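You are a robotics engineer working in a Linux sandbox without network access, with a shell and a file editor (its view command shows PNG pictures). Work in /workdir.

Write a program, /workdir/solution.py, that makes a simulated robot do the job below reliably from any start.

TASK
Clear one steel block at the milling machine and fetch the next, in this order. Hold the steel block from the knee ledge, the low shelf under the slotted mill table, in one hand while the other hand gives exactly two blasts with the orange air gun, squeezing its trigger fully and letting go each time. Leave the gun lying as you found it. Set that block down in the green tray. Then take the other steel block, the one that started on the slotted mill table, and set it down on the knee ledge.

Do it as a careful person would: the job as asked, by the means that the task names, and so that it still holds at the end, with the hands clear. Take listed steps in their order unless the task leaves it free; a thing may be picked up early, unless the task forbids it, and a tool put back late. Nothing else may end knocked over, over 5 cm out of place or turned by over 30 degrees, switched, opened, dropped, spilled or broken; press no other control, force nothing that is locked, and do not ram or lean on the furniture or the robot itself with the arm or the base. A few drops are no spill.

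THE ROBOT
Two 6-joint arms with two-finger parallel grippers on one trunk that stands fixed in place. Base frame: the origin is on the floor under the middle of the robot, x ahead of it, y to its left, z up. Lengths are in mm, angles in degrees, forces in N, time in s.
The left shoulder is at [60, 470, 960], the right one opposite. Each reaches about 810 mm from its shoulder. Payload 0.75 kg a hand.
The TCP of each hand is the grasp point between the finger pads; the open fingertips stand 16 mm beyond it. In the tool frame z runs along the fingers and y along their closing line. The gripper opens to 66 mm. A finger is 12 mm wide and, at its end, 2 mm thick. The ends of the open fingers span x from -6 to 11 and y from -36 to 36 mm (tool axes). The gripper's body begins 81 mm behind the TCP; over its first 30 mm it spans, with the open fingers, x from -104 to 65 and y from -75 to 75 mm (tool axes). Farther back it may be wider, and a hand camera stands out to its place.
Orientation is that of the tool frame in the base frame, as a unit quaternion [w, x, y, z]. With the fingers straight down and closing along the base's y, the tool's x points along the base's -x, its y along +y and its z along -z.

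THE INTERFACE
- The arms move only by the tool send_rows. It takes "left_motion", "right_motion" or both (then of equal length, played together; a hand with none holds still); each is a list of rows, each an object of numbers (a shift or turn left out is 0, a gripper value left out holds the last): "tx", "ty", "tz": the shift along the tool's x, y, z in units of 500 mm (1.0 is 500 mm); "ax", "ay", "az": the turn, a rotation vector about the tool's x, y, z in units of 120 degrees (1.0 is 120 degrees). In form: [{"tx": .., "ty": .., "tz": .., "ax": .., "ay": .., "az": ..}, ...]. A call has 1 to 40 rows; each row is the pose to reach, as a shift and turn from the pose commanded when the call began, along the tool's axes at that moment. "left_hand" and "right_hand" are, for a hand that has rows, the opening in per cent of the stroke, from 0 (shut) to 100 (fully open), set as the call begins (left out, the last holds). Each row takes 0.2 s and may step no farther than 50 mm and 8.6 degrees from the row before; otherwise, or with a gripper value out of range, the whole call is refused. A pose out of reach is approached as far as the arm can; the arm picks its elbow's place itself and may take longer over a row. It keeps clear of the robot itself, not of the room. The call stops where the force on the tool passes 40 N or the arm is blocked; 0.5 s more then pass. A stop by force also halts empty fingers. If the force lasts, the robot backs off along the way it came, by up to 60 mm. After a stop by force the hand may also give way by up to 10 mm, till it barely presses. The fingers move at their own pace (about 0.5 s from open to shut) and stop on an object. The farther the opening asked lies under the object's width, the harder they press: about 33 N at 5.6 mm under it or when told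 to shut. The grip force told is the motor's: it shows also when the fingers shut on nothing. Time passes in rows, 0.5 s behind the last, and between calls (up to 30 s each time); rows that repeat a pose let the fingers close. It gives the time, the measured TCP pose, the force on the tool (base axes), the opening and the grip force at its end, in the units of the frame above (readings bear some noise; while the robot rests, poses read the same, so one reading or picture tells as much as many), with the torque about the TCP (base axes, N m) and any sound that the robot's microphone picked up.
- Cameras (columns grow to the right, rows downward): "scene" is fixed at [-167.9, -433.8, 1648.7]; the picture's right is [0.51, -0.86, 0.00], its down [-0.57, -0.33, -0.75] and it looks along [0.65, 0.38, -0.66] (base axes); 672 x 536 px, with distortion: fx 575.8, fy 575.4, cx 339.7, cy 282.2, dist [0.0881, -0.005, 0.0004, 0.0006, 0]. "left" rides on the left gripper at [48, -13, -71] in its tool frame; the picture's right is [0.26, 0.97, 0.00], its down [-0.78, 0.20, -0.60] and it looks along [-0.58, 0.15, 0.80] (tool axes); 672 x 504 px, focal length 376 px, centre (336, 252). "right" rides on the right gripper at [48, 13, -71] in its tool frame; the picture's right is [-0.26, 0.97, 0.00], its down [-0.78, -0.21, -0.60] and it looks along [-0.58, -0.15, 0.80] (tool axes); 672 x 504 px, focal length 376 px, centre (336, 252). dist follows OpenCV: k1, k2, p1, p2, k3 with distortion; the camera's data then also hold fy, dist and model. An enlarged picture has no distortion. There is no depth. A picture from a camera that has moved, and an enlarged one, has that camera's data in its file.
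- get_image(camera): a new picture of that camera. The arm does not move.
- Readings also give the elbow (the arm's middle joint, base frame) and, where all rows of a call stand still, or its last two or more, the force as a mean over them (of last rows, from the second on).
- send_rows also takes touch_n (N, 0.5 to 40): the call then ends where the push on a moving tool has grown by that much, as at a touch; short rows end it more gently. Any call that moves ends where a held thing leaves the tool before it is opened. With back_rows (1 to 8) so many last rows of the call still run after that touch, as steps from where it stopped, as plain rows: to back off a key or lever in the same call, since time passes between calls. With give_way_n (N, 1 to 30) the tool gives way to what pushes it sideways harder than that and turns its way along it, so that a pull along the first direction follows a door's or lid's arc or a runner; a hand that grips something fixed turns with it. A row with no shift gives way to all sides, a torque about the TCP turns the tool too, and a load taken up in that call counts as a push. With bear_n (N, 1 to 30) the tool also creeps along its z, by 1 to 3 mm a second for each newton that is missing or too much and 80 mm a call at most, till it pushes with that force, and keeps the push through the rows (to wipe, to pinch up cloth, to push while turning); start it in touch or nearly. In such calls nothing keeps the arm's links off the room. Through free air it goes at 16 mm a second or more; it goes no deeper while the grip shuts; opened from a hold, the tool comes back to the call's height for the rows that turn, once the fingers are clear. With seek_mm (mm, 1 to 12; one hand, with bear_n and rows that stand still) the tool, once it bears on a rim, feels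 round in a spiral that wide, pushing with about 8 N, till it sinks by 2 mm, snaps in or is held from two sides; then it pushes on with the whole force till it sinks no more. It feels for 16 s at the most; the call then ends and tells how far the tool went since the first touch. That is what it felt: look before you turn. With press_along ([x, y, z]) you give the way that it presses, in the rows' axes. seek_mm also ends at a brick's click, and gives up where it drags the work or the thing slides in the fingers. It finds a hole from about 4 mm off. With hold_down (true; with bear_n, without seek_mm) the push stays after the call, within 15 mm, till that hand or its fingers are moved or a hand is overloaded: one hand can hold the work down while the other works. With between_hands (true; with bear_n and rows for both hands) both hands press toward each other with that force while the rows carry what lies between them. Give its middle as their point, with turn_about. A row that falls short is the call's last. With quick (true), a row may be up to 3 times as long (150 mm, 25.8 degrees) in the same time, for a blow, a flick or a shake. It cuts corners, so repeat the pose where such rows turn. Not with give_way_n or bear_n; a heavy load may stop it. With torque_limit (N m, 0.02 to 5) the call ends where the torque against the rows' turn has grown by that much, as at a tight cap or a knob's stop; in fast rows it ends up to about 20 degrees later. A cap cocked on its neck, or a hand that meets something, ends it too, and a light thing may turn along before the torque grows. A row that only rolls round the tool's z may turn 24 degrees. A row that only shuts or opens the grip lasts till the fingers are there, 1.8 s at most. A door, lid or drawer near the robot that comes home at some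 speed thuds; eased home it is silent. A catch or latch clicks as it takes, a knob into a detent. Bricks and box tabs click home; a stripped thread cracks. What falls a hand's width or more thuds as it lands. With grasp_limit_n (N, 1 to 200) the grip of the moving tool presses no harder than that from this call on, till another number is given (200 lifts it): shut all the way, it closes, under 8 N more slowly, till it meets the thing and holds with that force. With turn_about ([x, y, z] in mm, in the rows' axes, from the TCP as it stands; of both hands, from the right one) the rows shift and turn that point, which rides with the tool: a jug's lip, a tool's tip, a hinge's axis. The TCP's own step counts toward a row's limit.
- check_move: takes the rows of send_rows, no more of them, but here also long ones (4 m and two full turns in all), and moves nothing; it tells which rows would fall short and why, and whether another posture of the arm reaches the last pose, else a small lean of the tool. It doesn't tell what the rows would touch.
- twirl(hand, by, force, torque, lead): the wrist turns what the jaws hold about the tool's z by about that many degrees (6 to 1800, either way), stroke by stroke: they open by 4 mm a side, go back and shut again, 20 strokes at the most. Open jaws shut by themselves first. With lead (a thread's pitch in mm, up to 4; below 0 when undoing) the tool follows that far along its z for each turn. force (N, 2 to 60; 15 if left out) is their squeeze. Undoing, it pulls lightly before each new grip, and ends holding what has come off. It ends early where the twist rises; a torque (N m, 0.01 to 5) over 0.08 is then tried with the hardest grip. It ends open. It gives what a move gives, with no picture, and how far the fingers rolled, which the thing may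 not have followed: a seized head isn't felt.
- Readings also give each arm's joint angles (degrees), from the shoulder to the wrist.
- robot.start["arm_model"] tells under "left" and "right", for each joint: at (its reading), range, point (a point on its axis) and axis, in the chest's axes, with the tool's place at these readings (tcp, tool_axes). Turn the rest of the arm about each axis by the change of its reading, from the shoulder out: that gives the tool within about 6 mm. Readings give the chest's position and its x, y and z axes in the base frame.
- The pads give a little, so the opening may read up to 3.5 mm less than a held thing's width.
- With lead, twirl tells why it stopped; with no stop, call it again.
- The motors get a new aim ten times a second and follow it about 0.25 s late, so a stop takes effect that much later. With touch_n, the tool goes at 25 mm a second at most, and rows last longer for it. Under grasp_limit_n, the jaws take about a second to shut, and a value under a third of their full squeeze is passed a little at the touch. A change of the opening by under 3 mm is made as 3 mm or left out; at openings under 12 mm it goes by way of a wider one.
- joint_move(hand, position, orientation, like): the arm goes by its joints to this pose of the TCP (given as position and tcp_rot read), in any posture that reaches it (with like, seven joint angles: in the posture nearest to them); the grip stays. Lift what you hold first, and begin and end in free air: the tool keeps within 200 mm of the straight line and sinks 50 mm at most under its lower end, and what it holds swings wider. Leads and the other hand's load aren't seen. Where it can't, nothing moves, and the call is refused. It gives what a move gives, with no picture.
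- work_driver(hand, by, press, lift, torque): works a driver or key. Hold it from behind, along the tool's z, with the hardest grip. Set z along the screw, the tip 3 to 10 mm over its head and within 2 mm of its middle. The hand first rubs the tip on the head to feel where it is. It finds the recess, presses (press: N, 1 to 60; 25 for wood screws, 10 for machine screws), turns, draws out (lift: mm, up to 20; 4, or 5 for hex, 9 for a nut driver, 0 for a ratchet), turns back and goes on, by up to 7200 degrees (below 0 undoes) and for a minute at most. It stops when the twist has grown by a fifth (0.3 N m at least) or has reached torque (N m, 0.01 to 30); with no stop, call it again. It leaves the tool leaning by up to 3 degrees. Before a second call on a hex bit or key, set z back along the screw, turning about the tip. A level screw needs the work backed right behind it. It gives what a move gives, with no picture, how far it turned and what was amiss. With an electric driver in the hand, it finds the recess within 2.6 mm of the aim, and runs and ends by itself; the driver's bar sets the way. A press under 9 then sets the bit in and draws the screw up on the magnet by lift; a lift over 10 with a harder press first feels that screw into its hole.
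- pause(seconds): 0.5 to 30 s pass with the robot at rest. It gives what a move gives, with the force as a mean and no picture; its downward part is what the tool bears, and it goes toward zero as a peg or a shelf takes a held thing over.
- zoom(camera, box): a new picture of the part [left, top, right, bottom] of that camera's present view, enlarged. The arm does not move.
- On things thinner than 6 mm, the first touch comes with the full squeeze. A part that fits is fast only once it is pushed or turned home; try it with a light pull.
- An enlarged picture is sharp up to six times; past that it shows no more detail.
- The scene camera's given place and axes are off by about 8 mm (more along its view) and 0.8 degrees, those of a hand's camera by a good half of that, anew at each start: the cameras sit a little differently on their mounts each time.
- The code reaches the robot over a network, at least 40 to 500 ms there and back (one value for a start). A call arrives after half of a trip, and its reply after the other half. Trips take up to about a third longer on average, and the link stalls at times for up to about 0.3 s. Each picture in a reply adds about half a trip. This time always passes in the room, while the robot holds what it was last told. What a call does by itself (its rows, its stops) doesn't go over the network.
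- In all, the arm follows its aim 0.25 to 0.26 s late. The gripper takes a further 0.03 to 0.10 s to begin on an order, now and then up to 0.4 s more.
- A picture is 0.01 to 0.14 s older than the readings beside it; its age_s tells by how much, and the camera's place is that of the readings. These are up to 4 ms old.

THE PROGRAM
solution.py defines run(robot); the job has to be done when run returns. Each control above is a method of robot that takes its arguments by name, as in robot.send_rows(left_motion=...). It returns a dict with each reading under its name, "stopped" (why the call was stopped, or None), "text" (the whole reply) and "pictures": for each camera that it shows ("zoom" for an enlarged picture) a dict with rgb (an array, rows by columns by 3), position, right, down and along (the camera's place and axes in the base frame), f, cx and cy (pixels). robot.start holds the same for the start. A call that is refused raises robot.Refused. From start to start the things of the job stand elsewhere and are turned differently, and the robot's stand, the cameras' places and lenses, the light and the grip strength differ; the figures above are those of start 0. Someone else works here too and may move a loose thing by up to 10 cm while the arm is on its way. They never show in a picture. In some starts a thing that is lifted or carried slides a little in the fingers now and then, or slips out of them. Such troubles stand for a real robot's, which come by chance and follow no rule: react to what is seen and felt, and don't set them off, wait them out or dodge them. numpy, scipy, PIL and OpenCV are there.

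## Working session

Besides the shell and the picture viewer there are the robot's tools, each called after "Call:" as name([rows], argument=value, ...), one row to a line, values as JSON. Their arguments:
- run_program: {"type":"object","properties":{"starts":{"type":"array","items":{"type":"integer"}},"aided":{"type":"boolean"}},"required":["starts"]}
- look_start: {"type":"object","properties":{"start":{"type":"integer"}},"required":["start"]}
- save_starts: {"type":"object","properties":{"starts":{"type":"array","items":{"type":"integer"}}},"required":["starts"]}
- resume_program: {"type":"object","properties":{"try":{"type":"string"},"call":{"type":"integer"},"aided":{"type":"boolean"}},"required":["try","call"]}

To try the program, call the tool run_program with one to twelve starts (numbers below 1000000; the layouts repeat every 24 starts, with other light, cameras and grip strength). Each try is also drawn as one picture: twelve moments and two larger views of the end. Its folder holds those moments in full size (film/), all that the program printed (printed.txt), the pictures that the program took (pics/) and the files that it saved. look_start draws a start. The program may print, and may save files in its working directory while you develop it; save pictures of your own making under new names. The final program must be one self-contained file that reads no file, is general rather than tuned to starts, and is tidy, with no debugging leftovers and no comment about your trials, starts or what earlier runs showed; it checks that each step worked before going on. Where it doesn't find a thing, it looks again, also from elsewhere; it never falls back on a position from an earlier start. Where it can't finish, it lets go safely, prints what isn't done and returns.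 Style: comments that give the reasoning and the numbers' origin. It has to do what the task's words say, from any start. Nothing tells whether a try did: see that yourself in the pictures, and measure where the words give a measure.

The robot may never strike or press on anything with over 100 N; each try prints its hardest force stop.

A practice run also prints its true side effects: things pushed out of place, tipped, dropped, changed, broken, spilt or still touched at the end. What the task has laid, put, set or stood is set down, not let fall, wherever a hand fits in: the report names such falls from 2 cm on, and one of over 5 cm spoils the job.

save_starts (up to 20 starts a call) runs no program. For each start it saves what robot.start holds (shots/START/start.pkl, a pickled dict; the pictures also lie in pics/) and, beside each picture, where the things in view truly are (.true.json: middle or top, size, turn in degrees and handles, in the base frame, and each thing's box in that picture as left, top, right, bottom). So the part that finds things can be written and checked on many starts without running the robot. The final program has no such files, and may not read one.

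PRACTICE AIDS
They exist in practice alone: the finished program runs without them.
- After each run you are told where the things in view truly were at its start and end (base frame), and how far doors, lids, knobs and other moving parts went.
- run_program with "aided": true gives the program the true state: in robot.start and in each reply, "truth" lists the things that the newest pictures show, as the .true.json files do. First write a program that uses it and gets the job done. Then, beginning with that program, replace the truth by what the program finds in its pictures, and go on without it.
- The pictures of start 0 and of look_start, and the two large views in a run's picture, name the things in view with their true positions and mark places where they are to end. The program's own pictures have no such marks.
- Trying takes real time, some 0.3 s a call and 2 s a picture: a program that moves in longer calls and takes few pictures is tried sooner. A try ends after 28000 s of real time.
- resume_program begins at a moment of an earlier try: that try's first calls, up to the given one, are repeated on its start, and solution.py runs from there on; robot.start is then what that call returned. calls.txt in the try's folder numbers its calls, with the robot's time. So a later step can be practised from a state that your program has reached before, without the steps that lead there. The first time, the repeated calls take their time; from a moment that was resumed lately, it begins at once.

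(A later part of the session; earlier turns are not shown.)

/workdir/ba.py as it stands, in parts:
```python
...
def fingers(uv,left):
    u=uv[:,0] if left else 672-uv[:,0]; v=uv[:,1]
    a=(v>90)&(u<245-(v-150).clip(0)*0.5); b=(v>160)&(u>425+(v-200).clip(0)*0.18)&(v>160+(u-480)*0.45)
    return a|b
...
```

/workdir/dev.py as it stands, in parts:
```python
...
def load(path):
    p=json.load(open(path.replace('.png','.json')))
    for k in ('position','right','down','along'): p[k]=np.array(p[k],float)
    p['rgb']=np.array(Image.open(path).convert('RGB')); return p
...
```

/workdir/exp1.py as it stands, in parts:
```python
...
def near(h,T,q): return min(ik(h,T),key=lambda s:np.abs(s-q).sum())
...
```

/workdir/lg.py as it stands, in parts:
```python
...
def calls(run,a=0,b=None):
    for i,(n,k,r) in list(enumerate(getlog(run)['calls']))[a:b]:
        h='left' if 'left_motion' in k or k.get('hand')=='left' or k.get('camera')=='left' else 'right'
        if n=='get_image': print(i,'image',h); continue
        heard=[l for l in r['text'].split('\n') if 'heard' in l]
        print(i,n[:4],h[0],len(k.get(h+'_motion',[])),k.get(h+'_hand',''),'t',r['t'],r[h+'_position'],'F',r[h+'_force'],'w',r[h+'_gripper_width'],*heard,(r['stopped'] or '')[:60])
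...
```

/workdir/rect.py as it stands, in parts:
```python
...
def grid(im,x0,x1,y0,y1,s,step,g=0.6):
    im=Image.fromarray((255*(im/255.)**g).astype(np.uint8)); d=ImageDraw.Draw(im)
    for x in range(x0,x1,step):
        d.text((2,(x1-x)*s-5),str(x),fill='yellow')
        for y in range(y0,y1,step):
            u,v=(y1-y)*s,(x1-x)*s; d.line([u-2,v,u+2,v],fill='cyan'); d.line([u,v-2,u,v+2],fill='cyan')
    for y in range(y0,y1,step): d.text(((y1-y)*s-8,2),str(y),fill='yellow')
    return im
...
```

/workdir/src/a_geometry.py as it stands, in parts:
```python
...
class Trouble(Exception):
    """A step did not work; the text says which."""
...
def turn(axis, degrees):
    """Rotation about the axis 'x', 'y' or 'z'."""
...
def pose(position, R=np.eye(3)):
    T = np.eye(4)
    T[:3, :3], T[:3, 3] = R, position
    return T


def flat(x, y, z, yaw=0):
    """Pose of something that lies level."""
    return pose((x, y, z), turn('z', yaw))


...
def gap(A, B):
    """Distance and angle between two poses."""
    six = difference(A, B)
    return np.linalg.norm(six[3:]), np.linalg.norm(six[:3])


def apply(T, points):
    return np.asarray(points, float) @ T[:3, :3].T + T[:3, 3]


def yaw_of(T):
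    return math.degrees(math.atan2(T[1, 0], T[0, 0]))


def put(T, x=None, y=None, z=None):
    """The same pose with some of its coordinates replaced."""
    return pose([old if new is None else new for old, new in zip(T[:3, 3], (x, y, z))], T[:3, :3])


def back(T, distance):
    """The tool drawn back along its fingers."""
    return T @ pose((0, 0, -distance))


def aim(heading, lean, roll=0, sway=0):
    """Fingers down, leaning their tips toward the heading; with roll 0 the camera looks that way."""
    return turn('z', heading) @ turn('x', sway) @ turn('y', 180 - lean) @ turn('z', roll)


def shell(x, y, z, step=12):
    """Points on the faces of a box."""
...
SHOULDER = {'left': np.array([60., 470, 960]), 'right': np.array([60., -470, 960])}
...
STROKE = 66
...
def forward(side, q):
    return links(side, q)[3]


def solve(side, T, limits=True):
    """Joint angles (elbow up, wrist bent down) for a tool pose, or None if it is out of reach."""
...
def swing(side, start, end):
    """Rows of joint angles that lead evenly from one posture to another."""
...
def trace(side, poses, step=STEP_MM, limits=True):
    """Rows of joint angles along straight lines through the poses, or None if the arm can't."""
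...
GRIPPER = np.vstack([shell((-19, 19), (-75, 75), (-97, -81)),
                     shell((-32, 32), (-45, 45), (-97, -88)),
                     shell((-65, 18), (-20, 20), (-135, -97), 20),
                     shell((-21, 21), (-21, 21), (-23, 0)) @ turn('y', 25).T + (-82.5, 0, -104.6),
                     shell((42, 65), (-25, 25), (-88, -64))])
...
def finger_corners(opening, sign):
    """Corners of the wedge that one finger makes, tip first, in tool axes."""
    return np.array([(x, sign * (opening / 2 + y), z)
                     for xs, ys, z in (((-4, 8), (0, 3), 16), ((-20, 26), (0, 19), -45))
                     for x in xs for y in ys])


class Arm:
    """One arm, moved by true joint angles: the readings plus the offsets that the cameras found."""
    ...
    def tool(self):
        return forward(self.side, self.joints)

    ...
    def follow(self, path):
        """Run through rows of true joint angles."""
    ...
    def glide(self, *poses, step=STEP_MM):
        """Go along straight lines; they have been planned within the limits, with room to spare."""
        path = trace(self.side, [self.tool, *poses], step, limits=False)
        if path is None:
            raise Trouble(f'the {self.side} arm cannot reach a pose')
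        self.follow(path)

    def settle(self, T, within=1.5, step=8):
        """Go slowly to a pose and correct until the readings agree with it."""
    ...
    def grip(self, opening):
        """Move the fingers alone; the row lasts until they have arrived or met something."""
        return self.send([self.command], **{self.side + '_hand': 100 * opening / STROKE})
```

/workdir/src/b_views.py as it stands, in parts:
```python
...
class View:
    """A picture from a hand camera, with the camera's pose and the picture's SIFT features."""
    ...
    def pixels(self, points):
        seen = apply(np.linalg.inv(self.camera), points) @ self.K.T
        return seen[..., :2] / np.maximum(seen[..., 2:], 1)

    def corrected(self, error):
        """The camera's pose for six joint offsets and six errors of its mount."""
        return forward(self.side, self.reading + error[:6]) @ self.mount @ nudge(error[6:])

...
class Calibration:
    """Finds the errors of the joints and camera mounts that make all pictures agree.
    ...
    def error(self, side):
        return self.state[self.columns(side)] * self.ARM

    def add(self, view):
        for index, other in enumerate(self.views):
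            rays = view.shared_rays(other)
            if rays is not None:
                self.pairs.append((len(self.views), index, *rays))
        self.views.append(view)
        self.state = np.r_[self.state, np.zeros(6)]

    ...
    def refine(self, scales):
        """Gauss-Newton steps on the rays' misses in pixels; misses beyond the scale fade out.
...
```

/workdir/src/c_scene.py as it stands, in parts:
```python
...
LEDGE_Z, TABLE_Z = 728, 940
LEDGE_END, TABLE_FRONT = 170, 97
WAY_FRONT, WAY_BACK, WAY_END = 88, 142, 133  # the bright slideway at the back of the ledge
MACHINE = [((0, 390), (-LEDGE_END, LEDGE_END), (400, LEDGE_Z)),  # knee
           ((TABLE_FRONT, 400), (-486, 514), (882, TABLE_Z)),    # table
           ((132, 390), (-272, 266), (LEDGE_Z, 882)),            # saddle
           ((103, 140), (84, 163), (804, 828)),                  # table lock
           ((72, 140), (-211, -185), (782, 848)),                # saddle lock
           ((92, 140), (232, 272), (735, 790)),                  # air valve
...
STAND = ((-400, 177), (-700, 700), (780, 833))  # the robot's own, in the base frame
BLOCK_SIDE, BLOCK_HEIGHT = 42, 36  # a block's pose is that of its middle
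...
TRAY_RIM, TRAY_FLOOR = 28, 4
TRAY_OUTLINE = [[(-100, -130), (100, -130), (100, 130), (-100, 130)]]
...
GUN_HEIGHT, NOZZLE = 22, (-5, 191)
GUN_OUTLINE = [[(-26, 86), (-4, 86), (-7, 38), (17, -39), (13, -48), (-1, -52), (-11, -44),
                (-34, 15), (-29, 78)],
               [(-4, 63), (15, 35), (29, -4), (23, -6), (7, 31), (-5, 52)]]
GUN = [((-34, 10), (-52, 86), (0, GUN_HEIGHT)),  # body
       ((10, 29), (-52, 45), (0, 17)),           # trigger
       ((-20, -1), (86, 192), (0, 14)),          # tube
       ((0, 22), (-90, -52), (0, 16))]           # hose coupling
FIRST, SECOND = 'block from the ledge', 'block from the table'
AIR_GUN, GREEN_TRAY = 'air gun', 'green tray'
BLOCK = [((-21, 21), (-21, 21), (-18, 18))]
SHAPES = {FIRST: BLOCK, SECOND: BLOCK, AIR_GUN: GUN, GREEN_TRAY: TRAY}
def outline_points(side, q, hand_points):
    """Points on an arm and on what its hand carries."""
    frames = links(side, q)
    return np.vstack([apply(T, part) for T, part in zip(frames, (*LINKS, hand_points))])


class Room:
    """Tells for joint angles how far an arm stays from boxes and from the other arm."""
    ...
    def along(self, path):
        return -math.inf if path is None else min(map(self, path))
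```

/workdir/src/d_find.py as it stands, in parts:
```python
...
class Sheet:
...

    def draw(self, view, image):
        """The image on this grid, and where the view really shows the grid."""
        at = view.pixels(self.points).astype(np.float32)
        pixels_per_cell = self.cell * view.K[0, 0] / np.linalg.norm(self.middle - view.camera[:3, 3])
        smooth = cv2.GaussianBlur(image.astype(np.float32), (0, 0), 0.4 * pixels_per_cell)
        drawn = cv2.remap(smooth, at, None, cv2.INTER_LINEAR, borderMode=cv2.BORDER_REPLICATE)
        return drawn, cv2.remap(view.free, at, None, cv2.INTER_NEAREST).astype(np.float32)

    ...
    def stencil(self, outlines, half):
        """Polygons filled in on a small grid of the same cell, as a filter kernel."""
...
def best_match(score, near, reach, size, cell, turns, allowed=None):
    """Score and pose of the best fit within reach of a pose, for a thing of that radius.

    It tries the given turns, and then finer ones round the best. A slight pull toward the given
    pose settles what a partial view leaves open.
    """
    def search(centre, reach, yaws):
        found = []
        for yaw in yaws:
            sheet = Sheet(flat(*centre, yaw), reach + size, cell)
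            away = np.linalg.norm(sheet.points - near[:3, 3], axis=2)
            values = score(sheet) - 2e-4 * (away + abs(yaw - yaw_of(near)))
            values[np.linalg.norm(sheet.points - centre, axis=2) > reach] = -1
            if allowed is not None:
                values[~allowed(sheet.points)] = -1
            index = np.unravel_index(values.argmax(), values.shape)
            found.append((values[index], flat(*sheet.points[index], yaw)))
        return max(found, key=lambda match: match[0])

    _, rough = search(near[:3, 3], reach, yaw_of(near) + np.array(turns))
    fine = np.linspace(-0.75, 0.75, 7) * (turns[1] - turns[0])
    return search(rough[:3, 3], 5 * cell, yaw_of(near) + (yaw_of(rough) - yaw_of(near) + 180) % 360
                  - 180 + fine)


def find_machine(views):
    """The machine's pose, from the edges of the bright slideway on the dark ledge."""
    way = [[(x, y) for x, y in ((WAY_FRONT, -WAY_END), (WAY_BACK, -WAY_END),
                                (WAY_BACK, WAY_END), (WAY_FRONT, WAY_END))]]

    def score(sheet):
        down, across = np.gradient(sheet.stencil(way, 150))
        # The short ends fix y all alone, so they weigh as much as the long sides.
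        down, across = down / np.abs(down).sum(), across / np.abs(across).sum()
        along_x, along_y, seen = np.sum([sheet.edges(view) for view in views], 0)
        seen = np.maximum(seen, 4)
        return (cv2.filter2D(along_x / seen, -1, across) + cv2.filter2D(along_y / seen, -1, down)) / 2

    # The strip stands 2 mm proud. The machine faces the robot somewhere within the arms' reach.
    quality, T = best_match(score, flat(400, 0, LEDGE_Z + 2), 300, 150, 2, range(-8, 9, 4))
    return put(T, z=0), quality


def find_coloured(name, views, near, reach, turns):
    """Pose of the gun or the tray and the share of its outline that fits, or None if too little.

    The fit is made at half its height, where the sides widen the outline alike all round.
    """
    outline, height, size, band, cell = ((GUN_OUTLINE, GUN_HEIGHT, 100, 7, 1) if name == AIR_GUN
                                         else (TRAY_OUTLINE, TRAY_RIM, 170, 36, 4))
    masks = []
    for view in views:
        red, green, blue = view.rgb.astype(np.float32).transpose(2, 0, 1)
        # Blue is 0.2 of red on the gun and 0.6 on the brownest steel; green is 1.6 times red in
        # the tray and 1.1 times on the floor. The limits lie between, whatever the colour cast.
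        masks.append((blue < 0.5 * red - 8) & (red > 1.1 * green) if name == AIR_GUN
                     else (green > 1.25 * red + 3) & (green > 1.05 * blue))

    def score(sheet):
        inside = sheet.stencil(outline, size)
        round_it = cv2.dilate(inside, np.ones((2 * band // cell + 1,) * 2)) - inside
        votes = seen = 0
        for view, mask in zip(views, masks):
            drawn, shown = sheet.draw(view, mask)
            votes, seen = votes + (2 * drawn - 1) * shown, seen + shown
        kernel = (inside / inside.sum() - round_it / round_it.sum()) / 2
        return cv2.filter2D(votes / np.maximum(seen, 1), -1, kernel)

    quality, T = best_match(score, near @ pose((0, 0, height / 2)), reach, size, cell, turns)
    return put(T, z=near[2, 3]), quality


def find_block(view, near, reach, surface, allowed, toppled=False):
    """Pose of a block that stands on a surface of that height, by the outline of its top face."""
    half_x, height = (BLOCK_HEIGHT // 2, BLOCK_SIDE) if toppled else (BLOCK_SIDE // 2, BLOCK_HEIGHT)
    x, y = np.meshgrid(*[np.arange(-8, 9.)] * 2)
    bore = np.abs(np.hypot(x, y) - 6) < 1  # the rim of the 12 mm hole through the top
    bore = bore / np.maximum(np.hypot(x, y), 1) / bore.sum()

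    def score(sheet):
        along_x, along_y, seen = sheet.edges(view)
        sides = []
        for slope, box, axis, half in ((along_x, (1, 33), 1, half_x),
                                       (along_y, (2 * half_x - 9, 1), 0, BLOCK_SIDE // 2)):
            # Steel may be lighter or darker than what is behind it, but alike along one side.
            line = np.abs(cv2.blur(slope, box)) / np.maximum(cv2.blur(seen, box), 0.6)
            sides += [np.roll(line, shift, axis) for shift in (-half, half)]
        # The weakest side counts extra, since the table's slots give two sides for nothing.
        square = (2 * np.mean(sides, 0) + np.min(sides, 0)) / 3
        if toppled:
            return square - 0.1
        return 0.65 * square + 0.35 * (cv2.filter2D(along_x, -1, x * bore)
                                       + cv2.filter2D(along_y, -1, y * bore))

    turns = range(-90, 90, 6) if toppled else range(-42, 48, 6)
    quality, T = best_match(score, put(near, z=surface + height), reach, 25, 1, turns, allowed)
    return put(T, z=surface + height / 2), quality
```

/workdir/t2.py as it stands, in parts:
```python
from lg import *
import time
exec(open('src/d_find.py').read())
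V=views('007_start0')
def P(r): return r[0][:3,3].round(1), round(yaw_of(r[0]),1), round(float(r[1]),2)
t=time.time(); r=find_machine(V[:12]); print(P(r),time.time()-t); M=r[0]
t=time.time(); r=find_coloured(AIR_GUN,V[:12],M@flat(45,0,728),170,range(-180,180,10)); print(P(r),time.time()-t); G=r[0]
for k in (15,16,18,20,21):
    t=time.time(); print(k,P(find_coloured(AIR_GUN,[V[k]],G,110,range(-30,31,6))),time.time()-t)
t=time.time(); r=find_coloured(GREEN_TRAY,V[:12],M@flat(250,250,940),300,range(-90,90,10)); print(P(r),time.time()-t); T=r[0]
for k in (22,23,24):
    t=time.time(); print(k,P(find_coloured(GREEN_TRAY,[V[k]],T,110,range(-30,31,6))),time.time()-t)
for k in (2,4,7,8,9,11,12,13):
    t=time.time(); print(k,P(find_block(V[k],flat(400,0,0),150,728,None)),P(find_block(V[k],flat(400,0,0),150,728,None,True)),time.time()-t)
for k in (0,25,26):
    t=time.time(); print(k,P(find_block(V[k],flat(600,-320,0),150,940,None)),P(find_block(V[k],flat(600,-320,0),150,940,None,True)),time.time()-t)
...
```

```bash
cd /workdir/src && python - <<'E'
s=open('c_scene.py').read()
s=s.replace("WAY_FRONT, WAY_BACK, WAY_END = 88, 142, 133  # the bright slideway at the back of the ledge",
"WAY_FRONT = 88  # the bright slideway at the back of the ledge\nWAY_OUTLINE = [[(WAY_FRONT, -142), (142, -142), (142, 124), (WAY_FRONT, 124)]]")
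open('c_scene.py','w').write(s)
s=open('d_find.py').read()
s=s.replace('''    def draw(self, view, image):
        """The image on this grid, and where the view really shows the grid."""
        at = view.pixels(self.points).astype(np.float32)''','''    def draw(self, view, image, above=0):
        """The image on this grid, or on one so far above it, and where the view really shows it."""
        at = view.pixels(self.points + (0, 0, above)).astype(np.float32)''')
s=s.replace('''    way = [[(x, y) for x, y in ((WAY_FRONT, -WAY_END), (WAY_BACK, -WAY_END),
                                (WAY_BACK, WAY_END), (WAY_FRONT, WAY_END))]]

''','').replace("sheet.stencil(way, 150)","sheet.stencil(WAY_OUTLINE, 150)")
s=s.replace('''    """Pose of the gun or the tray and the share of its outline that fits, or None if too little.

    The fit is made at half its height, where the sides widen the outline alike all round.
    """
    outline, height, size, band, cell = ((GUN_OUTLINE, GUN_HEIGHT, 100, 7, 1) if name == AIR_GUN
                                         else (TRAY_OUTLINE, TRAY_RIM, 170, 36, 4))''','''    """Pose of the gun or the tray, by its coloured outline, and how well that fits.

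    A point belongs to the outline if it shows the colour both near the thing's foot and near its
    top; that takes away the sides, which widen the outline in a slanting view.
    """
    outline, heights, size, band, cell = ((GUN_OUTLINE, (7, 15), 100, 7, 1) if name == AIR_GUN
                                          else (TRAY_OUTLINE, (3, 25), 170, 36, 4))''')
s=s.replace('''            drawn, shown = sheet.draw(view, mask)
            votes, seen''','''            drawn, shown = np.min([sheet.draw(view, mask, above) for above in heights], 0)
            votes, seen''')
s=s.replace('''    quality, T = best_match(score, near @ pose((0, 0, height / 2)), reach, size, cell, turns)
    return put(T, z=near[2, 3]), quality
''','''    return best_match(score, near, reach, size, cell, turns)
''')
s=s.replace("return put(T, z=0), quality","return quality, put(T, z=0)").replace("return put(T, z=surface + height / 2), quality","return quality, put(T, z=surface + height / 2)")
s=s.replace('''    _, rough = search(near[:3, 3], reach, yaw_of(near) + np.array(turns))
    fine = np.linspace(-0.75, 0.75, 7) * (turns[1] - turns[0])
    return search(rough[:3, 3], 5 * cell, yaw_of(near) + (yaw_of(rough) - yaw_of(near) + 180) % 360
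                  - 180 + fine)''','''    _, rough, angle = search(near[:3, 3], reach, turns)
    return search(rough[:3, 3], 5 * cell, angle + np.linspace(-0.75, 0.75, 7) * turns.step)[:2]''')
s=s.replace('''    def search(centre, reach, yaws):
        found = []
        for yaw in yaws:
''','''    def search(centre, reach, angles):
        found = []
        for angle in angles:
            yaw = yaw_of(near) + angle
''').replace("(away + abs(yaw - yaw_of(near)))","(away + abs(angle))").replace("flat(*sheet.points[index], yaw)))","flat(*sheet.points[index], yaw), angle))")
open('d_find.py','w').write(s)
E
cat > e_job.py <<'E'
# ------------------------------------------------------------------------------------- the job

PARK = {'left': pose((300, 410, 1130), aim(0, 0)), 'right': pose((300, -450, 1130), aim(0, 0))}
# First looks (x, y, z, heading, lean, roll), high up and as near the robot as the hands begin.
# They turn every joint and overlap between the hands, as the calibration needs.
SURVEY = {'right': [(300, -400, 1120, 0, 0, 0), (280, -260, 1080, 20, -10, 0),
                    (285, -95, 1060, 20, -5, 20), (300, -140, 1050, 50, 0, 110),
                    (320, -160, 1100, 30, 25, -30), (320, -280, 1060, 30, 15, -70)],
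          'left': [(300, 300, 1120, 0, 0, 0), (280, 160, 1080, -20, -10, 0),
                   (280, 60, 1050, -30, -3, -30), (290, 60, 1050, -50, 0, -110),
                   (320, 60, 1100, -30, 25, 30), (320, 170, 1060, -30, 15, 70)]}

AMPLE, SCANT = 20, 5  # free room that is safe (paths are kept to about 10 mm) and the least taken
BLOCK_OPENING = 56    # 7 mm a side round a block; wider would brush the nozzle beside it
GRIP_HEIGHT = 8       # TCP over a block's middle: it hangs stably and the tips stay 7 mm up
HELD_Z = BLOCK_HEIGHT / 2 + GRIP_HEIGHT        # TCP over a held block's foot
CARRY_Z = TABLE_Z + TRAY_RIM + AMPLE + HELD_Z  # clears the tray's rim
HOVER = 55            # from so far back the camera sees a whole block and the tips are above it
TRIES = 6             # of each step


def best_of(options):
    """The (score, thing) with the highest score."""
    return max(options, key=lambda option: option[0], default=(-math.inf, None))


class Job:
    def __init__(self, robot):
        self.robot = robot
        self.left, self.right = Arm(robot, 'left'), Arm(robot, 'right')
        self.calibration = Calibration()
        self.machine = None
        self.places = {}     # poses of the loose things that lie where they were last seen
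        self.missing = {}    # for the blocks that don't: a point to search round
        self.held = {}       # for a side that holds a block: its name, and the grasp it was taken at
        self.way_back = {}   # for a side whose fingers are at a thing: the poses that lead clear
        self.fallen = set()  # blocks that have slipped, and so may lie on their side
        self.blasts = 0

    # ----- seeing

    def look(self, arm):
        """Take a picture; with an empty hand it also improves the calibration."""
        view = View(arm)
        if arm.load is None:
            self.calibration.add(view)
            if self.machine is not None:
                self.calibrate((3, 1.5, 1, 0.6, 0.6))
        else:
            view.camera = view.corrected(self.calibration.error(arm.side))
        return view

    def calibrate(self, scales):
        meeting = self.calibration.refine(scales)
        for arm in (self.left, self.right):
            arm.offsets = self.calibration.error(arm.side)[:6]
        return meeting

    def survey(self):
        """Calibrate the arms and find the machine, the gun and the tray."""
        def go(arm, T):
            arm.follow(swing(arm.side, arm.joints, solve(arm.side, T)))

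        # Another round, if one is needed, looks from a little farther back.
        shift = 15 * (len(self.calibration.views) // 12 % 3)
        for arm in (self.left, self.right):
            arm.grip(STROKE)
            go(arm, PARK[arm.side])
        for arm in (self.right, self.left):
            for x, y, z, *angles in SURVEY[arm.side]:
                go(arm, pose((x - shift, y, z - shift), aim(*angles)))
                self.look(arm)
            go(arm, PARK[arm.side])
        self.calibrate((20, 10, 5, 3, 2, 1, 1))
        if self.calibrate((1, 0.6, 0.6, 0.6)) < 150:  # a few for each unknown
            raise Trouble('the pictures share too little to calibrate the arms')

        views = self.calibration.views[-12:]
        quality, machine = find_machine(views)
        if quality < 0.35:
            raise Trouble('the knee ledge is not seen')
        for name, middle, reach, turns in (
                (AIR_GUN, (45, 0, LEDGE_Z), LEDGE_END, range(-180, 180, 12)),
                (GREEN_TRAY, (250, 0, TABLE_Z), 450, range(-90, 90, 10))):
            quality, self.places[name] = find_coloured(name, views, machine @ pose(middle), reach, turns)
            if quality < 0.35:
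                raise Trouble(f'the {name} is not seen')
        self.machine = machine
        self.missing = {FIRST: apply(machine, (45, LEDGE_END, LEDGE_Z)),  # each from its arm's side
                        SECOND: apply(machine, (250, -300, TABLE_Z))}

    def see_gun(self, view):
        """Find the gun anew in a close picture; returns how far it is from where it was thought."""
        before = self.places[AIR_GUN]
        quality, T = find_coloured(AIR_GUN, [view], before, 120, range(-42, 43, 6))
        if quality < 0.35:
            views = [self.look_at(self.right, apply(self.machine, (45, y, LEDGE_Z))) for y in (-90, 60)]
            quality, T = find_coloured(AIR_GUN, views, before, 2 * LEDGE_END, range(-180, 180, 12))
            if quality < 0.35:
                raise Trouble(f'the {AIR_GUN} is not seen')
        self.places[AIR_GUN] = T
        return gap(before, T)

    def surface(self, points):
        """Height of what a block would stand on, or NaN; points under the table look to the ledge."""
        x, y, z = np.moveaxis(apply(np.linalg.inv(self.machine), points), -1, 0)
        in_tray = (np.abs(apply(np.linalg.inv(self.places[GREEN_TRAY]), points)[..., :2])
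                   < TRAY_OUTLINE[0][2]).all(-1)
        (front, rear), (right, left), (underside, _) = MACHINE[1]
        on_table = (z > underside) & (front < x) & (x < rear) & (right < y) & (y < left)
        on_ledge = (z < underside) & (-5 < x) & (x < 125) & (np.abs(y) < LEDGE_END + 5)
        return np.select([on_table & in_tray, on_table, on_ledge],
                         [TABLE_Z + TRAY_FLOOR, TABLE_Z, LEDGE_Z], np.nan)

    def see_block(self, name, view, near, reach):
        """Look for a block in a picture, round a pose and on the same surface; tells if it is there."""
        height = float(self.surface(near[:3, 3]))
        others = [T[:3, 3] for other, T in self.places.items()
                  if other != name and SHAPES[other] is BLOCK]

        def allowed(points):
            apart = [np.linalg.norm(points - middle, axis=2) > BLOCK_SIDE for middle in others]
            return np.all([self.surface(points) == height, *apart], 0)

        # A block scores from 0.7 up, the machine's own corners and slots up to 0.5.
        for toppled in (False, True) if name in self.fallen else (False,):
            quality, T = find_block(view, near, reach, height, allowed, toppled)
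            if quality > 0.56:
                self.places[name] = T
                self.missing.pop(name, None)
                return True
        return False

    def miss(self, name):
        self.missing[name] = self.places.pop(name)[:3, 3]

    def look_at(self, arm, point):
        """A picture of a point from as steeply above as the arm can, or None if it can't."""
        room, options = self.room(arm), []
        for heading, (lean, roll), distance in itertools.product(
                range(-75, 76, 15), ((30, 180), (42, 180), (5, 0), (20, 0)), (190, 140)):
            # A little toward -x of the fingers' line, the point shows in the clear above the tips.
            T = pose(point, aim(heading, lean, roll)) @ pose((0.25 * distance, 0, -distance))
            q = solve(arm.side, T)
            if q is not None and room(q) > AMPLE:
                sight = point - apply(T, (48, 0, -71))  # from the camera
                slant = math.degrees(math.acos(-sight[2] / np.linalg.norm(sight)))
                options.append((distance / 5 + min(room(q), 40) - slant
                                - np.abs(q - arm.joints).max() / 10, T))
        _, T = best_of(options)
        if T is None:
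            return None
        self.travel(arm, T)
        return self.look(arm)

    def search(self, arm, name):
        """Look for a block over the ledge and the table, nearest places first."""
        last = self.missing[name]
        ledge = [(45, y, LEDGE_Z) for y in (120, 0, -120)]
        table = [(x, y, TABLE_Z) for x in (160, 280) for y in range(-330, 400, 140)]
        low = last[2] < MACHINE[1][2][0]
        points = ledge if low else ledge + table if name in self.fallen else table
        points = sorted(apply(self.machine, points), key=lambda p: np.linalg.norm((p - last)[:2]))
        if not np.isnan(self.surface(last)):
            points.insert(0, np.r_[last[:2], self.surface(last)])
        for point in points[:7]:
            view = self.look_at(arm, point + (0, 0, BLOCK_HEIGHT))
            if view is not None and self.see_block(name, view, pose(point), 150):
                return
        raise Trouble(f'the {name} is not seen')

    # ----- planning

    def room(self, arm, without=None, opening=None, load=None, close=False, other_joints=None):
        """The free room of an arm among all that is known, but for the thing that it goes for."""
        boxes = [(np.eye(4), STAND)] + [(self.machine, box) for box in MACHINE]
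        boxes += [(T, box) for name, T in self.places.items() if name != without
                  for box in SHAPES[name]]
        other = self.right if arm is self.left else self.left
        hand = [GRIPPER] + [finger_corners(other.opening, sign) for sign in (-1, 1)]
        if other.load is not None:
            hand.append(apply(other.load, shell(*BLOCK[0])))
        points = outline_points(other.side, other.joints if other_joints is None else other_joints,
                                np.vstack(hand))
        return Room(arm.side, boxes, points, opening or arm.opening, load, close)

    def way_out(self, side, q):
        """Postures that lead from this one into the free air before and above the table."""
        T = forward(side, q)
        x, z = min(T[0, 3], self.machine[0, 3] - 10), T[2, 3]
        if z < TABLE_Z:
            poses = [put(T, x=x, z=height) for height in (max(z + 20, 850), 960, 1070)]
        else:
            poses = [put(T, z=max(z, 1070)), put(T, x=x, z=max(z, 1070))]
        return [q for q in (solve(side, T) for T in poses) if q is not None]

    def travel(self, arm, T):
        """Move an empty hand to a pose, by the shortest chain of by-ways that keeps well clear."""
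        side, goal, room = arm.side, solve(arm.side, T), self.room(arm)
        if goal is None:
            raise Trouble(f'the {side} arm cannot reach a pose')
        stops = [arm.joints, *self.way_out(side, arm.joints), solve(side, PARK[side]),
                 *self.way_out(side, goal)[::-1], goal]
        best = [(0, [], math.inf)]  # cost, rows and least room of the best way to each stop
        for stop in stops[1:]:
            ways = []
            for start, (cost, path, least) in zip(stops, best):
                leg = swing(side, start, stop)
                rooms = np.array([room(q) for q in leg])
                # A row with just ample room costs as much as eight rows of detour.
                crowding = 8 * (np.maximum(2 - rooms / AMPLE, 0) ** 3).sum()
                ways.append((cost + len(leg) + crowding, path + leg, min(least, rooms.min())))
            best.append(min(ways, key=lambda way: way[0]))
        _, path, least = best[-1]
        if least < min(SCANT, room(arm.joints) - 1, room(goal) - 1):
            raise Trouble(f'no clear way for the {side} arm')
        # The last rows are short, since a fast arm coasts on in its band of friction.
        before = ([arm.joints] + path)[-2]
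        arm.follow(path[:-1] + [goal + share * (before - goal) for share in (0.5, 0.2, 0)])

    def way_up(self, side, room, T):
        """Room and poses of the best way from a held block's place up to the carrying lane.

        The lane runs just inside the table's edge, clear of the spindle. The way rises over the
        ledge where it can, so that a block that slips does not fall to the floor, and it may draw
        toward the arm's own side, where the arm is less stretched.
        """
        front, ways = self.machine[0, 3], []
        for drift in np.sign(SHOULDER[side][1]) * np.array([0, 60, 120]):
            lane = put(T, front + TABLE_FRONT + 25, T[1, 3] + drift, CARRY_Z)
            if T[2, 3] > TABLE_Z:
                ways.append([T, put(T, z=CARRY_Z), lane])
            else:
                lifted = put(T, z=max(T[2, 3], LEDGE_Z + HELD_Z + 22))  # over the gun's height
                ways += [[T, lifted, put(T, x=x, z=LEDGE_Z + 85),
                          put(T, x, T[1, 3] + drift / 2, CARRY_Z), lane]
                         for x in (front + 35, front + 10, front - 15)]
        best = (-math.inf, None)
        for way in ways:
            score = min(room.along(trace(side, way)), AMPLE)
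            if score > best[0] + 1:
                best = (score, way)
            if score >= min(AMPLE, room(solve(side, T, limits=False))):
                break
        return best

    def plan_carry(self, arm, room, start, spot):
        """Room and poses of the best way to bring a block to a spot, turned but kept level."""
        side, best = arm.side, (-math.inf, None)
        same_level = (start[2, 3] > TABLE_Z) == (spot[2] > TABLE_Z)
        leaving, away = (AMPLE, None) if same_level else self.way_up(side, room, start)
        for angle in sorted(range(-105, 106, 15), key=abs):
            end = pose(spot, turn('z', angle) @ start[:3, :3])
            q = solve(side, end)
            if q is None or min(room(q), leaving) <= best[0] + 1:
                continue
            if same_level:
                z = CARRY_Z if spot[2] > TABLE_Z else spot[2] + GUN_HEIGHT + 10
                way = [start, put(start, z=z), put(end, z=z), end]
                score = min(room.along(trace(side, way)), AMPLE)
            else:
                arriving, toward = self.way_up(side, room, end)
                if toward is None:
                    continue
                way = away + toward[::-1]
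                score = min(leaving, room.along(trace(side, [away[-1], toward[-1]])), arriving)
            if score > best[0] + 1:
                best = (score, way)
        return best

    def plan_grasp(self, arm, name):
        """The grasp with the most room, at the block and on the way to where it has to go."""
        block, room = self.places[name], self.room(arm, name, BLOCK_OPENING, close=True)
        options = []
        for quarter, lean, roll in itertools.product(range(4), (20, 27, 33, 39, 45), (0, 180)):
            grasp = block @ pose((0, 0, GRIP_HEIGHT), aim(90 * quarter, lean, roll))
            path = trace(arm.side, [back(grasp, HOVER + 10), grasp])
            if path:
                # Rolled over, the camera looks straight down on the block; a short move is better.
                bonus = roll / 60 - np.abs(path[0] - arm.joints).max() / 60
                options.append((min(room.along(path), AMPLE) + bonus, bonus, grasp))
        best = (-math.inf, None)
        for score, bonus, grasp in sorted(options, key=lambda option: -option[0]):
            if score > best[0] and score - bonus > SCANT:
                loaded = self.room(arm, name, BLOCK_OPENING, np.linalg.inv(grasp) @ block, close=True)
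                carrying, _ = self.plan_carry(arm, loaded, grasp, self.spot(name))
                if carrying > SCANT:
                    best = best_of([best, (min(score, carrying + bonus), grasp)])
        if best[1] is None:
            raise Trouble(f'no clear grasp for the {name}')
        return best[1]

    def spot(self, name):
        """Where the TCP stands when a block has been set down where it belongs."""
        if name == FIRST:
            return apply(self.places[GREEN_TRAY], (0, 0, TRAY_FLOOR + HELD_Z))
        # The widest free patch of the ledge, between its edges, the slideway and the gun.
        x, y = np.mgrid[0:WAY_FRONT:2, -LEDGE_END:LEDGE_END:2].reshape(2, -1)
        points = apply(self.machine, np.c_[x, y, np.full(len(x), LEDGE_Z)])
        gun = apply(self.places[AIR_GUN], np.vstack([shell(*box, 4) for box in GUN]))
        to_gun = cKDTree(gun).query(points)[0]
        free = np.min([x, WAY_FRONT - x, LEDGE_END - np.abs(y), to_gun], 0) + to_gun / 20
        return points[free.argmax()] + (0, 0, HELD_Z)

    def plan_squeeze(self):
        """Poses to look at the gun from, to stand over it and to squeeze it."""
        room = self.room(self.right, AIR_GUN, STROKE, close=True,
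                         other_joints=solve('left', PARK['left']))
        options = []
        for lean, sway in itertools.product((-26, -32, -38), (0, -4, -8)):
            # The fingers close across the handle, which lies 18 degrees off the gun's axis. Leaning
            # toward the nozzle keeps the hand under the table and off the saddle's lock.
            R = aim(90 + 18, lean, 0, sway)
            tips = np.vstack([finger_corners(STROKE, sign)[:4] for sign in (-1, 1)]) @ R.T
            # The tips end 5 mm over the ledge, and press 11 mm beyond the TCP on the trigger's end.
            squeeze = self.places[AIR_GUN] @ pose((*(-11 * R[:2, 2]), 5 - tips[:, 2].min()), R)
            over = put(squeeze, z=squeeze[2, 3] + GUN_HEIGHT + 2)
            way = [put(over, x=over[0, 3] - 45, z=over[2, 3] + 20), over, squeeze]
            # Less lean leaves more room for the left hand.
            options.append((min(room.along(trace('right', way)), AMPLE) + lean / 4, way))
        score, way = best_of(options)
        if score < SCANT - 38 / 4:
            raise Trouble(f'no clear way to the {AIR_GUN}')
        return way

    # ----- the steps

    def check_hold(self, arm):
        """Raise Trouble unless the fingers still stand a block's width apart."""
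        arm.note(self.robot.pause(seconds=0.5))
        if arm.load is not None and not BLOCK_HEIGHT - 4 < arm.opening < BLOCK_SIDE + 4:
            name, _ = self.held.pop(arm.side)
            self.missing[name] = (arm.tool @ arm.load)[:3, 3]
            self.fallen.add(name)
            arm.load = None
            raise Trouble(f'the {name} is not in the {arm.side} hand')

    def withdraw(self, arm, opening):
        """Open the fingers and take them clear of what they are at."""
        arm.grip(opening)
        for T in self.way_back.get(arm.side, []):
            arm.settle(T, within=4)
        self.way_back.pop(arm.side, None)

    def take(self, arm, name):
        """Pick a block up, unless the hand has it already."""
        if arm.load is not None:
            return self.check_hold(arm)
        arm.grip(BLOCK_OPENING)
        # It may have been moved while the hand was on its way, so the last look is from close by.
        for _ in range(TRIES):
            if name in self.missing:
                self.search(arm, name)
            planned, grasp = self.places[name], self.plan_grasp(arm, name)
            self.travel(arm, back(grasp, HOVER))
            if not self.see_block(name, self.look(arm), planned, 15):
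                self.miss(name)
            elif max(gap(planned, self.places[name])) < 7:
                break
        else:
            raise Trouble(f'the {name} is not seen from close by')
        grasp = self.places[name] @ np.linalg.inv(planned) @ grasp
        self.way_back[arm.side] = [back(grasp, HOVER)]
        arm.settle(back(grasp, 40), within=2)
        arm.settle(grasp, within=2)
        arm.grip(0)
        arm.load = np.linalg.inv(arm.tool) @ self.places.pop(name)
        self.held[arm.side] = (name, grasp)
        self.check_hold(arm)
        del self.way_back[arm.side]
        arm.settle(put(grasp, z=grasp[2, 3] + 22), within=4)
        self.check_hold(arm)

    def level(self, arm):
        """The tool's pose as it stands, corrected so that the held block is level."""
        block = arm.tool @ arm.load
        return flat(*block[:3, 3], yaw_of(block)) @ np.linalg.inv(arm.load)

    def present(self, squeeze):
        """Hold the block just before the nozzle, turned so that the two hands have room."""
        arm, here = self.left, self.level(self.left)
        alone = self.room(arm, load=arm.load, close=True)
        both = self.room(arm, load=arm.load, close=True, other_joints=solve('right', squeeze))
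        # A block's width beyond the nozzle and 28 mm up, but still over the ledge.
        target = apply(np.linalg.inv(self.machine) @ self.places[AIR_GUN],
                       (NOZZLE[0], NOZZLE[1] + BLOCK_SIDE, HELD_Z + 28))
        target[:2] = np.clip(target[:2], (25, 22 - LEDGE_END), (60, LEDGE_END - 22))
        target = apply(self.machine, target)
        if here[2, 3] > TABLE_Z:  # it has been picked up anew from the table
            _, way = self.plan_carry(arm, alone, here, target)
            if way is None:
                raise Trouble(f'no clear way for the {FIRST}')
            arm.glide(*way[1:])
            here = way[-1]
        options = []
        for angle in range(-105, 106, 15):
            T = pose(target, turn('z', angle) @ here[:3, :3])
            path = trace('left', [here, T])
            if path:
                options.append((min(both(path[-1]), 1.5 * alone.along(path), 35) - abs(angle) / 30, T))
        score, T = best_of(options)
        if score < SCANT:
            raise Trouble('no room for both hands at the ledge')
        arm.glide(T, step=12)
        arm.settle(T, within=4)

    def blow_off(self):
        """Hold the first block while the right hand gives the blasts that are still due."""
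        arm = self.right
        if self.blasts < 2:
            self.take(self.left, FIRST)
            before, _, squeeze = self.plan_squeeze()
            self.present(squeeze)
            self.travel(arm, before)
            if max(self.see_gun(self.look(arm))) > 15:
                raise Trouble(f'the {AIR_GUN} has been moved')
            before, over, _ = self.plan_squeeze()
            self.way_back['right'] = [before]
            arm.settle(before, within=3)
            arm.settle(over, within=2)
            if max(self.see_gun(self.look(arm))) > 6:
                raise Trouble(f'the {AIR_GUN} has been moved')
            _, _, squeeze = self.plan_squeeze()
            self.way_back['right'] = [over, before]
            arm.settle(squeeze, step=5)
        while self.blasts < 2:
            self.check_hold(self.left)
            try:
                arm.grip(0)
            finally:
                # Handle and trigger span 50 mm, and 38 with the trigger home; the handle alone 28.
                squeezed = 33 < arm.opening < 41
                self.blasts += squeezed
            arm.grip(STROKE)
            if not squeezed:
                raise Trouble('the trigger was not squeezed home')
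            if arm.opening < STROKE - 5:
                raise Trouble('the trigger was not let go')
        self.withdraw(arm, STROKE)
        self.see_gun(self.look(arm))
        self.travel(arm, PARK['right'])

    def set_down(self, arm, spot):
        """Carry the held block to a spot, lower it until it stands and let go."""
        name, _ = self.held[arm.side]
        room = self.room(arm, opening=BLOCK_OPENING, load=arm.load, close=True)
        score, way = self.plan_carry(arm, room, self.level(arm), spot)
        if score < SCANT:
            raise Trouble(f'no clear way for the {name}')
        end = way[-1]
        for T in way[1:-1]:
            arm.glide(T)
        if self.surface(spot) == TABLE_Z + TRAY_FLOOR:
            before = self.places[GREEN_TRAY]
            _, T = find_coloured(GREEN_TRAY, [self.look(arm)], before, 120, range(-30, 31, 10))
            if gap(before, T)[0] > 25:
                self.places[GREEN_TRAY] = T
                raise Trouble(f'the {GREEN_TRAY} has been moved')
        # Friction swamps the force readings, so the touch is told by the hand staying behind its
        # aim. The steps begin high enough for a block that has slid down in the fingers.
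        arm.settle(put(end, z=spot[2] + 16), within=2.5)
        free_sag = arm.sag
        for z in spot[2] + np.arange(12, -13, -4):
            arm.glide(put(end, z=z))
            if arm.tool[2, 3] - z > 5:
                break
        else:
            raise Trouble(f'the {name} finds nothing to stand on')
        arm.sag = free_sag
        arm.follow([arm.joints])  # takes the pressure off, so that the hand stays when it opens
        self.check_hold(arm)
        block = self.level(arm) @ arm.load
        self.places[name] = put(block, z=spot[2] - GRIP_HEIGHT)
        self.way_back[arm.side] = [back(arm.tool, HOVER)]
        arm.load = None
        del self.held[arm.side]
        self.withdraw(arm, BLOCK_OPENING)

    def deliver(self, arm, name, height):
        """Bring a block to where it belongs, which is at that height, and see it stand there."""
        self.take(arm, name)
        self.set_down(arm, self.spot(name))
        if not self.see_block(name, self.look(arm), self.places[name], 25):
            self.miss(name)
            self.search(arm, name)
        if self.surface(self.places[name][:3, 3]) != height:
            raise Trouble(f'the {name} does not stand where it belongs')
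        self.travel(arm, PARK[arm.side])

    def recover(self):
        """After trouble: note what has slipped, and bring the empty hands clear, the right first."""
        for arm in (self.left, self.right):
            try:
                self.check_hold(arm)
            except Trouble as trouble:
                print(trouble)
        for arm in (self.right, self.left):
            if arm.load is None and arm.side in self.way_back:
                self.withdraw(arm, STROKE if len(self.way_back[arm.side]) > 1 else BLOCK_OPENING)
        if self.machine is not None and self.right.load is None and SECOND not in self.fallen:
            self.travel(self.right, PARK['right'])

    def persist(self, step):
        """Try a step until it works; each can be begun anew from wherever it broke off."""
        for attempt in range(TRIES):
            try:
                if attempt:
                    self.recover()
                step()
                return True
            except (Trouble, self.robot.Refused) as trouble:
                print(trouble)
        return False

    def leave(self):
        """Put back what is still held, where it was taken, and park the hands."""
        for arm in (self.right, self.left):
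            if arm.load is not None:
                self.set_down(arm, self.held[arm.side][1][:3, 3])
            if self.machine is not None:
                self.travel(arm, PARK[arm.side])

    def work(self):
        steps = [('finding the machine, the gun and the tray', self.survey),
                 ('the two blasts', self.blow_off),
                 (f'setting the {FIRST} in the tray',
                  lambda: self.deliver(self.left, FIRST, TABLE_Z + TRAY_FLOOR)),
                 (f'setting the {SECOND} on the ledge',
                  lambda: self.deliver(self.right, SECOND, LEDGE_Z))]
        for index, (_, step) in enumerate(steps):
            if not self.persist(step):
                self.persist(self.leave)
                print('Not done:', '; '.join(text for text, _ in steps[index:]))
                return
        print('Done.')


def run(robot):
    Job(robot).work()
E
cat > z_log.py <<'E'


import pickle, traceback
class Spy:
    def __init__(s,robot):
        s.r=robot; s.start=robot.start; s.Refused=robot.Refused; s.truth={}; s.calls=[]; s.note(robot.start); s.truth0=dict(s.truth)
    def note(s,r):
        for t in r.get('truth') or []:
            if 'centre' in t or t['name']=='mill knee ledge': s.truth[t['name']]=t
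    def __getattr__(s,name):
        def f(**k):
            r=getattr(s.r,name)(**k); s.note(r); s.calls.append((name,k,{a:b for a,b in r.items() if a!='pictures'})); return r
        return f
EV=[]
def _wrap(name):
    f=globals()[name]
    def g(*a,**k):
        r=f(*a,**k); EV.append((name,len(Logged.spy.calls),a[0] if isinstance(a[0],str) else '',float(r[0]),r[1],dict(Logged.spy.truth))); return r
    globals()[name]=g
for _n in ('find_machine','find_coloured','find_block'): _wrap(_n)
class Logged(Job):
    def look(s,arm):
        v=super().look(arm); v.truth=dict(s.robot.truth); v.call=len(s.robot.calls); v.opening=arm.opening; v.load=arm.load; v.first=v.camera; s.views.append(v); return v
    def calibrate(s,scales):
        m=super().calibrate(scales); s.cal.append((len(s.robot.calls),m,s.calibration.state[:24].copy())); return m
def run(robot):
    spy=Spy(robot); Logged.spy=spy; j=Logged(spy); j.views=[]; j.cal=[]
    try: j.work()
    except Exception: print(traceback.format_exc()[-700:])
    pickle.dump(dict(views=[{k:x for k,x in v.__dict__.items() if k not in('features','rays','free')} for v in j.views],calls=spy.calls,cal=j.cal,ev=EV,truth0=spy.truth0,machine=j.machine),open('log.pkl','wb'))
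E
cd .. && cat > build.sh <<'E'
#!/bin/bash
cd /workdir; cat src/a_geometry.py src/b_views.py src/c_scene.py src/d_find.py src/e_job.py > core.py
if [ "$1" = final ]; then cp core.py solution.py; else cat core.py src/z_log.py > solution.py; fi
python -c "import ast;ast.parse(open('solution.py').read())" && wc -l core.py
E
chmod +x build.sh && ./build.sh && sed -i 's/def P(r): .*/def P(r): return r[1][:3,3].round(1), round(yaw_of(r[1]),1), round(float(r[0]),2)/; s/=r\[0\]$/=r[1]/' t2.py && python t2.py | head -11
cat > plan_test.py <<'E'
import pickle,glob,json,time,sys
exec(open('core.py').read())
class R:
    def joint_move(s,**k): return s.start
for h in SURVEY:
    for *p,a,b,c in SURVEY[h]:
        for sh in (0,15,30):
            q=solve(h,pose(np.array(p)-[sh,0,sh],aim(a,b,c)))
            if q is None or q[2]<52: print(h,p,sh,None if q is None else q.round())
def make(s):
    r=R(); r.start=pickle.load(open(f'shots/{s}/start.pkl','rb')); T={}
    for f in glob.glob(f'shots/{s}/pics/*.true.json'):
        for t in json.load(open(f))['things']:
            if 'centre' in t or t['name']=='mill knee ledge': T[t['name']]=t
    x,y,_=T['mill knee ledge']['top']; j=Job(r); j.machine=flat(x-50,y+1,0)
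    j.places={AIR_GUN:flat(x+5,y-87,728),GREEN_TRAY:flat(x+160,y+281,940)}
    for n,k in ((FIRST,'half-chamfered steel block'),(SECOND,'raw steel block')): j.places[n]=flat(*T[k]['centre'],T[k]['yaw'])
    for a in (j.left,j.right): a.reading=solve(a.side,PARK[a.side])
    return j
hd=lambda g:round(math.degrees(math.atan2(g[1,2],g[0,2])))
if __name__=='__main__':
  for s in range(24):
    j=make(s); o=[]
    for arm,n in ((j.left,FIRST),(j.right,SECOND)):
        t=time.time()
        try:
            g=j.plan_grasp(arm,n); room=j.room(arm,n,56,close=True); ld=j.room(arm,n,56,np.linalg.inv(g)@j.places[n],True)
            c,way=j.plan_carry(arm,ld,g,j.spot(n))
            o.append((hd(g),round(math.degrees(math.acos(-g[2,2]))),'flip' if g[2,0]>0 else 'norm',round(room.along(trace(arm.side,[back(g,55),g]))),round(c),hd(way[-1]),round(time.time()-t,1)))
        except Trouble as e: o.append(str(e))
        j.places.pop(n)
    print(s,o)
E
python plan_test.py
```

```text
1173 core.py
(array([350., -78.,   0.]), 0.0, 0.72) 1.5167226791381836
(array([ 404., -166.,  728.]), 0.0, 0.68) 8.028573036193848
15 (array([ 404., -166.,  728.]), 0.0, 0.66) 0.3312833309173584
16 (array([ 404., -167.,  728.]), -1.5, 0.76) 0.32908201217651367
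18 (array([ 404., -168.,  728.]), 1.5, 0.61) 0.33455944061279297
20 (array([ 405., -169.,  728.]), 0.0, 0.63) 0.3321378231048584
21 (array([ 406., -170.,  728.]), 0.0, 0.7) 0.3252086639404297
(array([564., 200., 940.]), 0.0, 0.52) 1.1308748722076416
22 (array([512.7, 209.4, 940. ]), -6.0, 0.06) 0.09507584571838379
23 (array([501. , 200.5, 940. ]), 15.0, 0.04) 0.0978851318359375
24 (array([568., 200., 940.]), 0.0, 0.05) 0.10340046882629395
0 [(14, 27, 'flip', 16, 20, 14, 0.1), (13, 33, 'norm', 25, 20, 13, 0.4)]
1 [(-13, 39, 'flip', 21, 20, -13, 0.1), 'no clear grasp for the block from the table']
2 [(-31, 45, 'flip', 23, 15, -16, 0.3), (15, 45, 'norm', 25, 20, 15, 0.2)]
3 [(14, 27, 'flip', 16, 20, -16, 0.2), (8, 45, 'flip', 22, 20, 38, 0.1)]
4 [(-5, 45, 'flip', 19, 11, -5, 0.3), (3, 45, 'flip', 31, 20, 33, 0.7)]
5 [(-16, 39, 'flip', 25, 20, -16, 0.1), (2, 45, 'flip', 23, 20, 32, 0.9)]
6 [(-21, 33, 'flip', 27, 20, -6, 0.1), (9, 45, 'flip', 31, 20, 9, 0.4)]
7 [(16, 39, 'flip', 16, 17, 1, 0.1), 'no clear grasp for the block from the table']
8 [(-2, 39, 'flip', 19, 20, -17, 0.2), (47, 33, 'flip', 31, 20, 62, 0.4)]
9 [(-3, 45, 'flip', 22, 20, -3, 0.1), (-31, 45, 'flip', 22, 20, 14, 0.1)]
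10 [(-25, 45, 'flip', 22, 19, -10, 0.3), (-30, 45, 'flip', 31, 20, 15, 0.1)]
11 [(14, 27, 'flip', 16, 20, 14, 0.1), (7, 39, 'norm', 19, 20, 7, 0.4)]
12 [(-1, 39, 'flip', 26, 20, -1, 0.1), (-38, 39, 'flip', 33, 20, 7, 0.2)]
13 [(5, 33, 'flip', 22, 20, 5, 0.1), (-46, 45, 'flip', 31, 20, 14, 0.1)]
14 [(4, 45, 'flip', 31, 20, 4, 0.1), (-76, 39, 'flip', 33, 20, 14, 0.3)]
15 [(26, 33, 'flip', 22, 20, 26, 0.1), (-37, 39, 'flip', 33, 20, 8, 0.2)]
16 [(10, 39, 'flip', 20, 19, 10, 0.2), 'no clear grasp for the block from the table']
17 [(-23, 39, 'flip', 23, 20, -8, 0.1), (19, 45, 'norm', 25, 20, 19, 0.4)]
18 [(17, 33, 'flip', 22, 20, 17, 0.1), (-19, 45, 'flip', 22, 16, 11, 0.1)]
19 [(6, 39, 'flip', 20, 20, 6, 0.1), (-9, 39, 'flip', 33, 20, 6, 0.2)]
20 [(14, 39, 'flip', 19, 20, 14, 0.1), (10, 27, 'norm', 24, 20, 55, 0.2)]
21 [(14, 27, 'flip', 16, 20, 14, 0.1), (72, 27, 'norm', 24, 20, 57, 0.7)]
22 [(11, 39, 'flip', 19, 20, 11, 0.2), (45, 39, 'norm', 26, 20, 45, 0.8)]
23 [(37, 45, 'flip', 12, 7, 37, 0.3), (81, 39, 'flip', 15, 20, 66, 0.7)]
```

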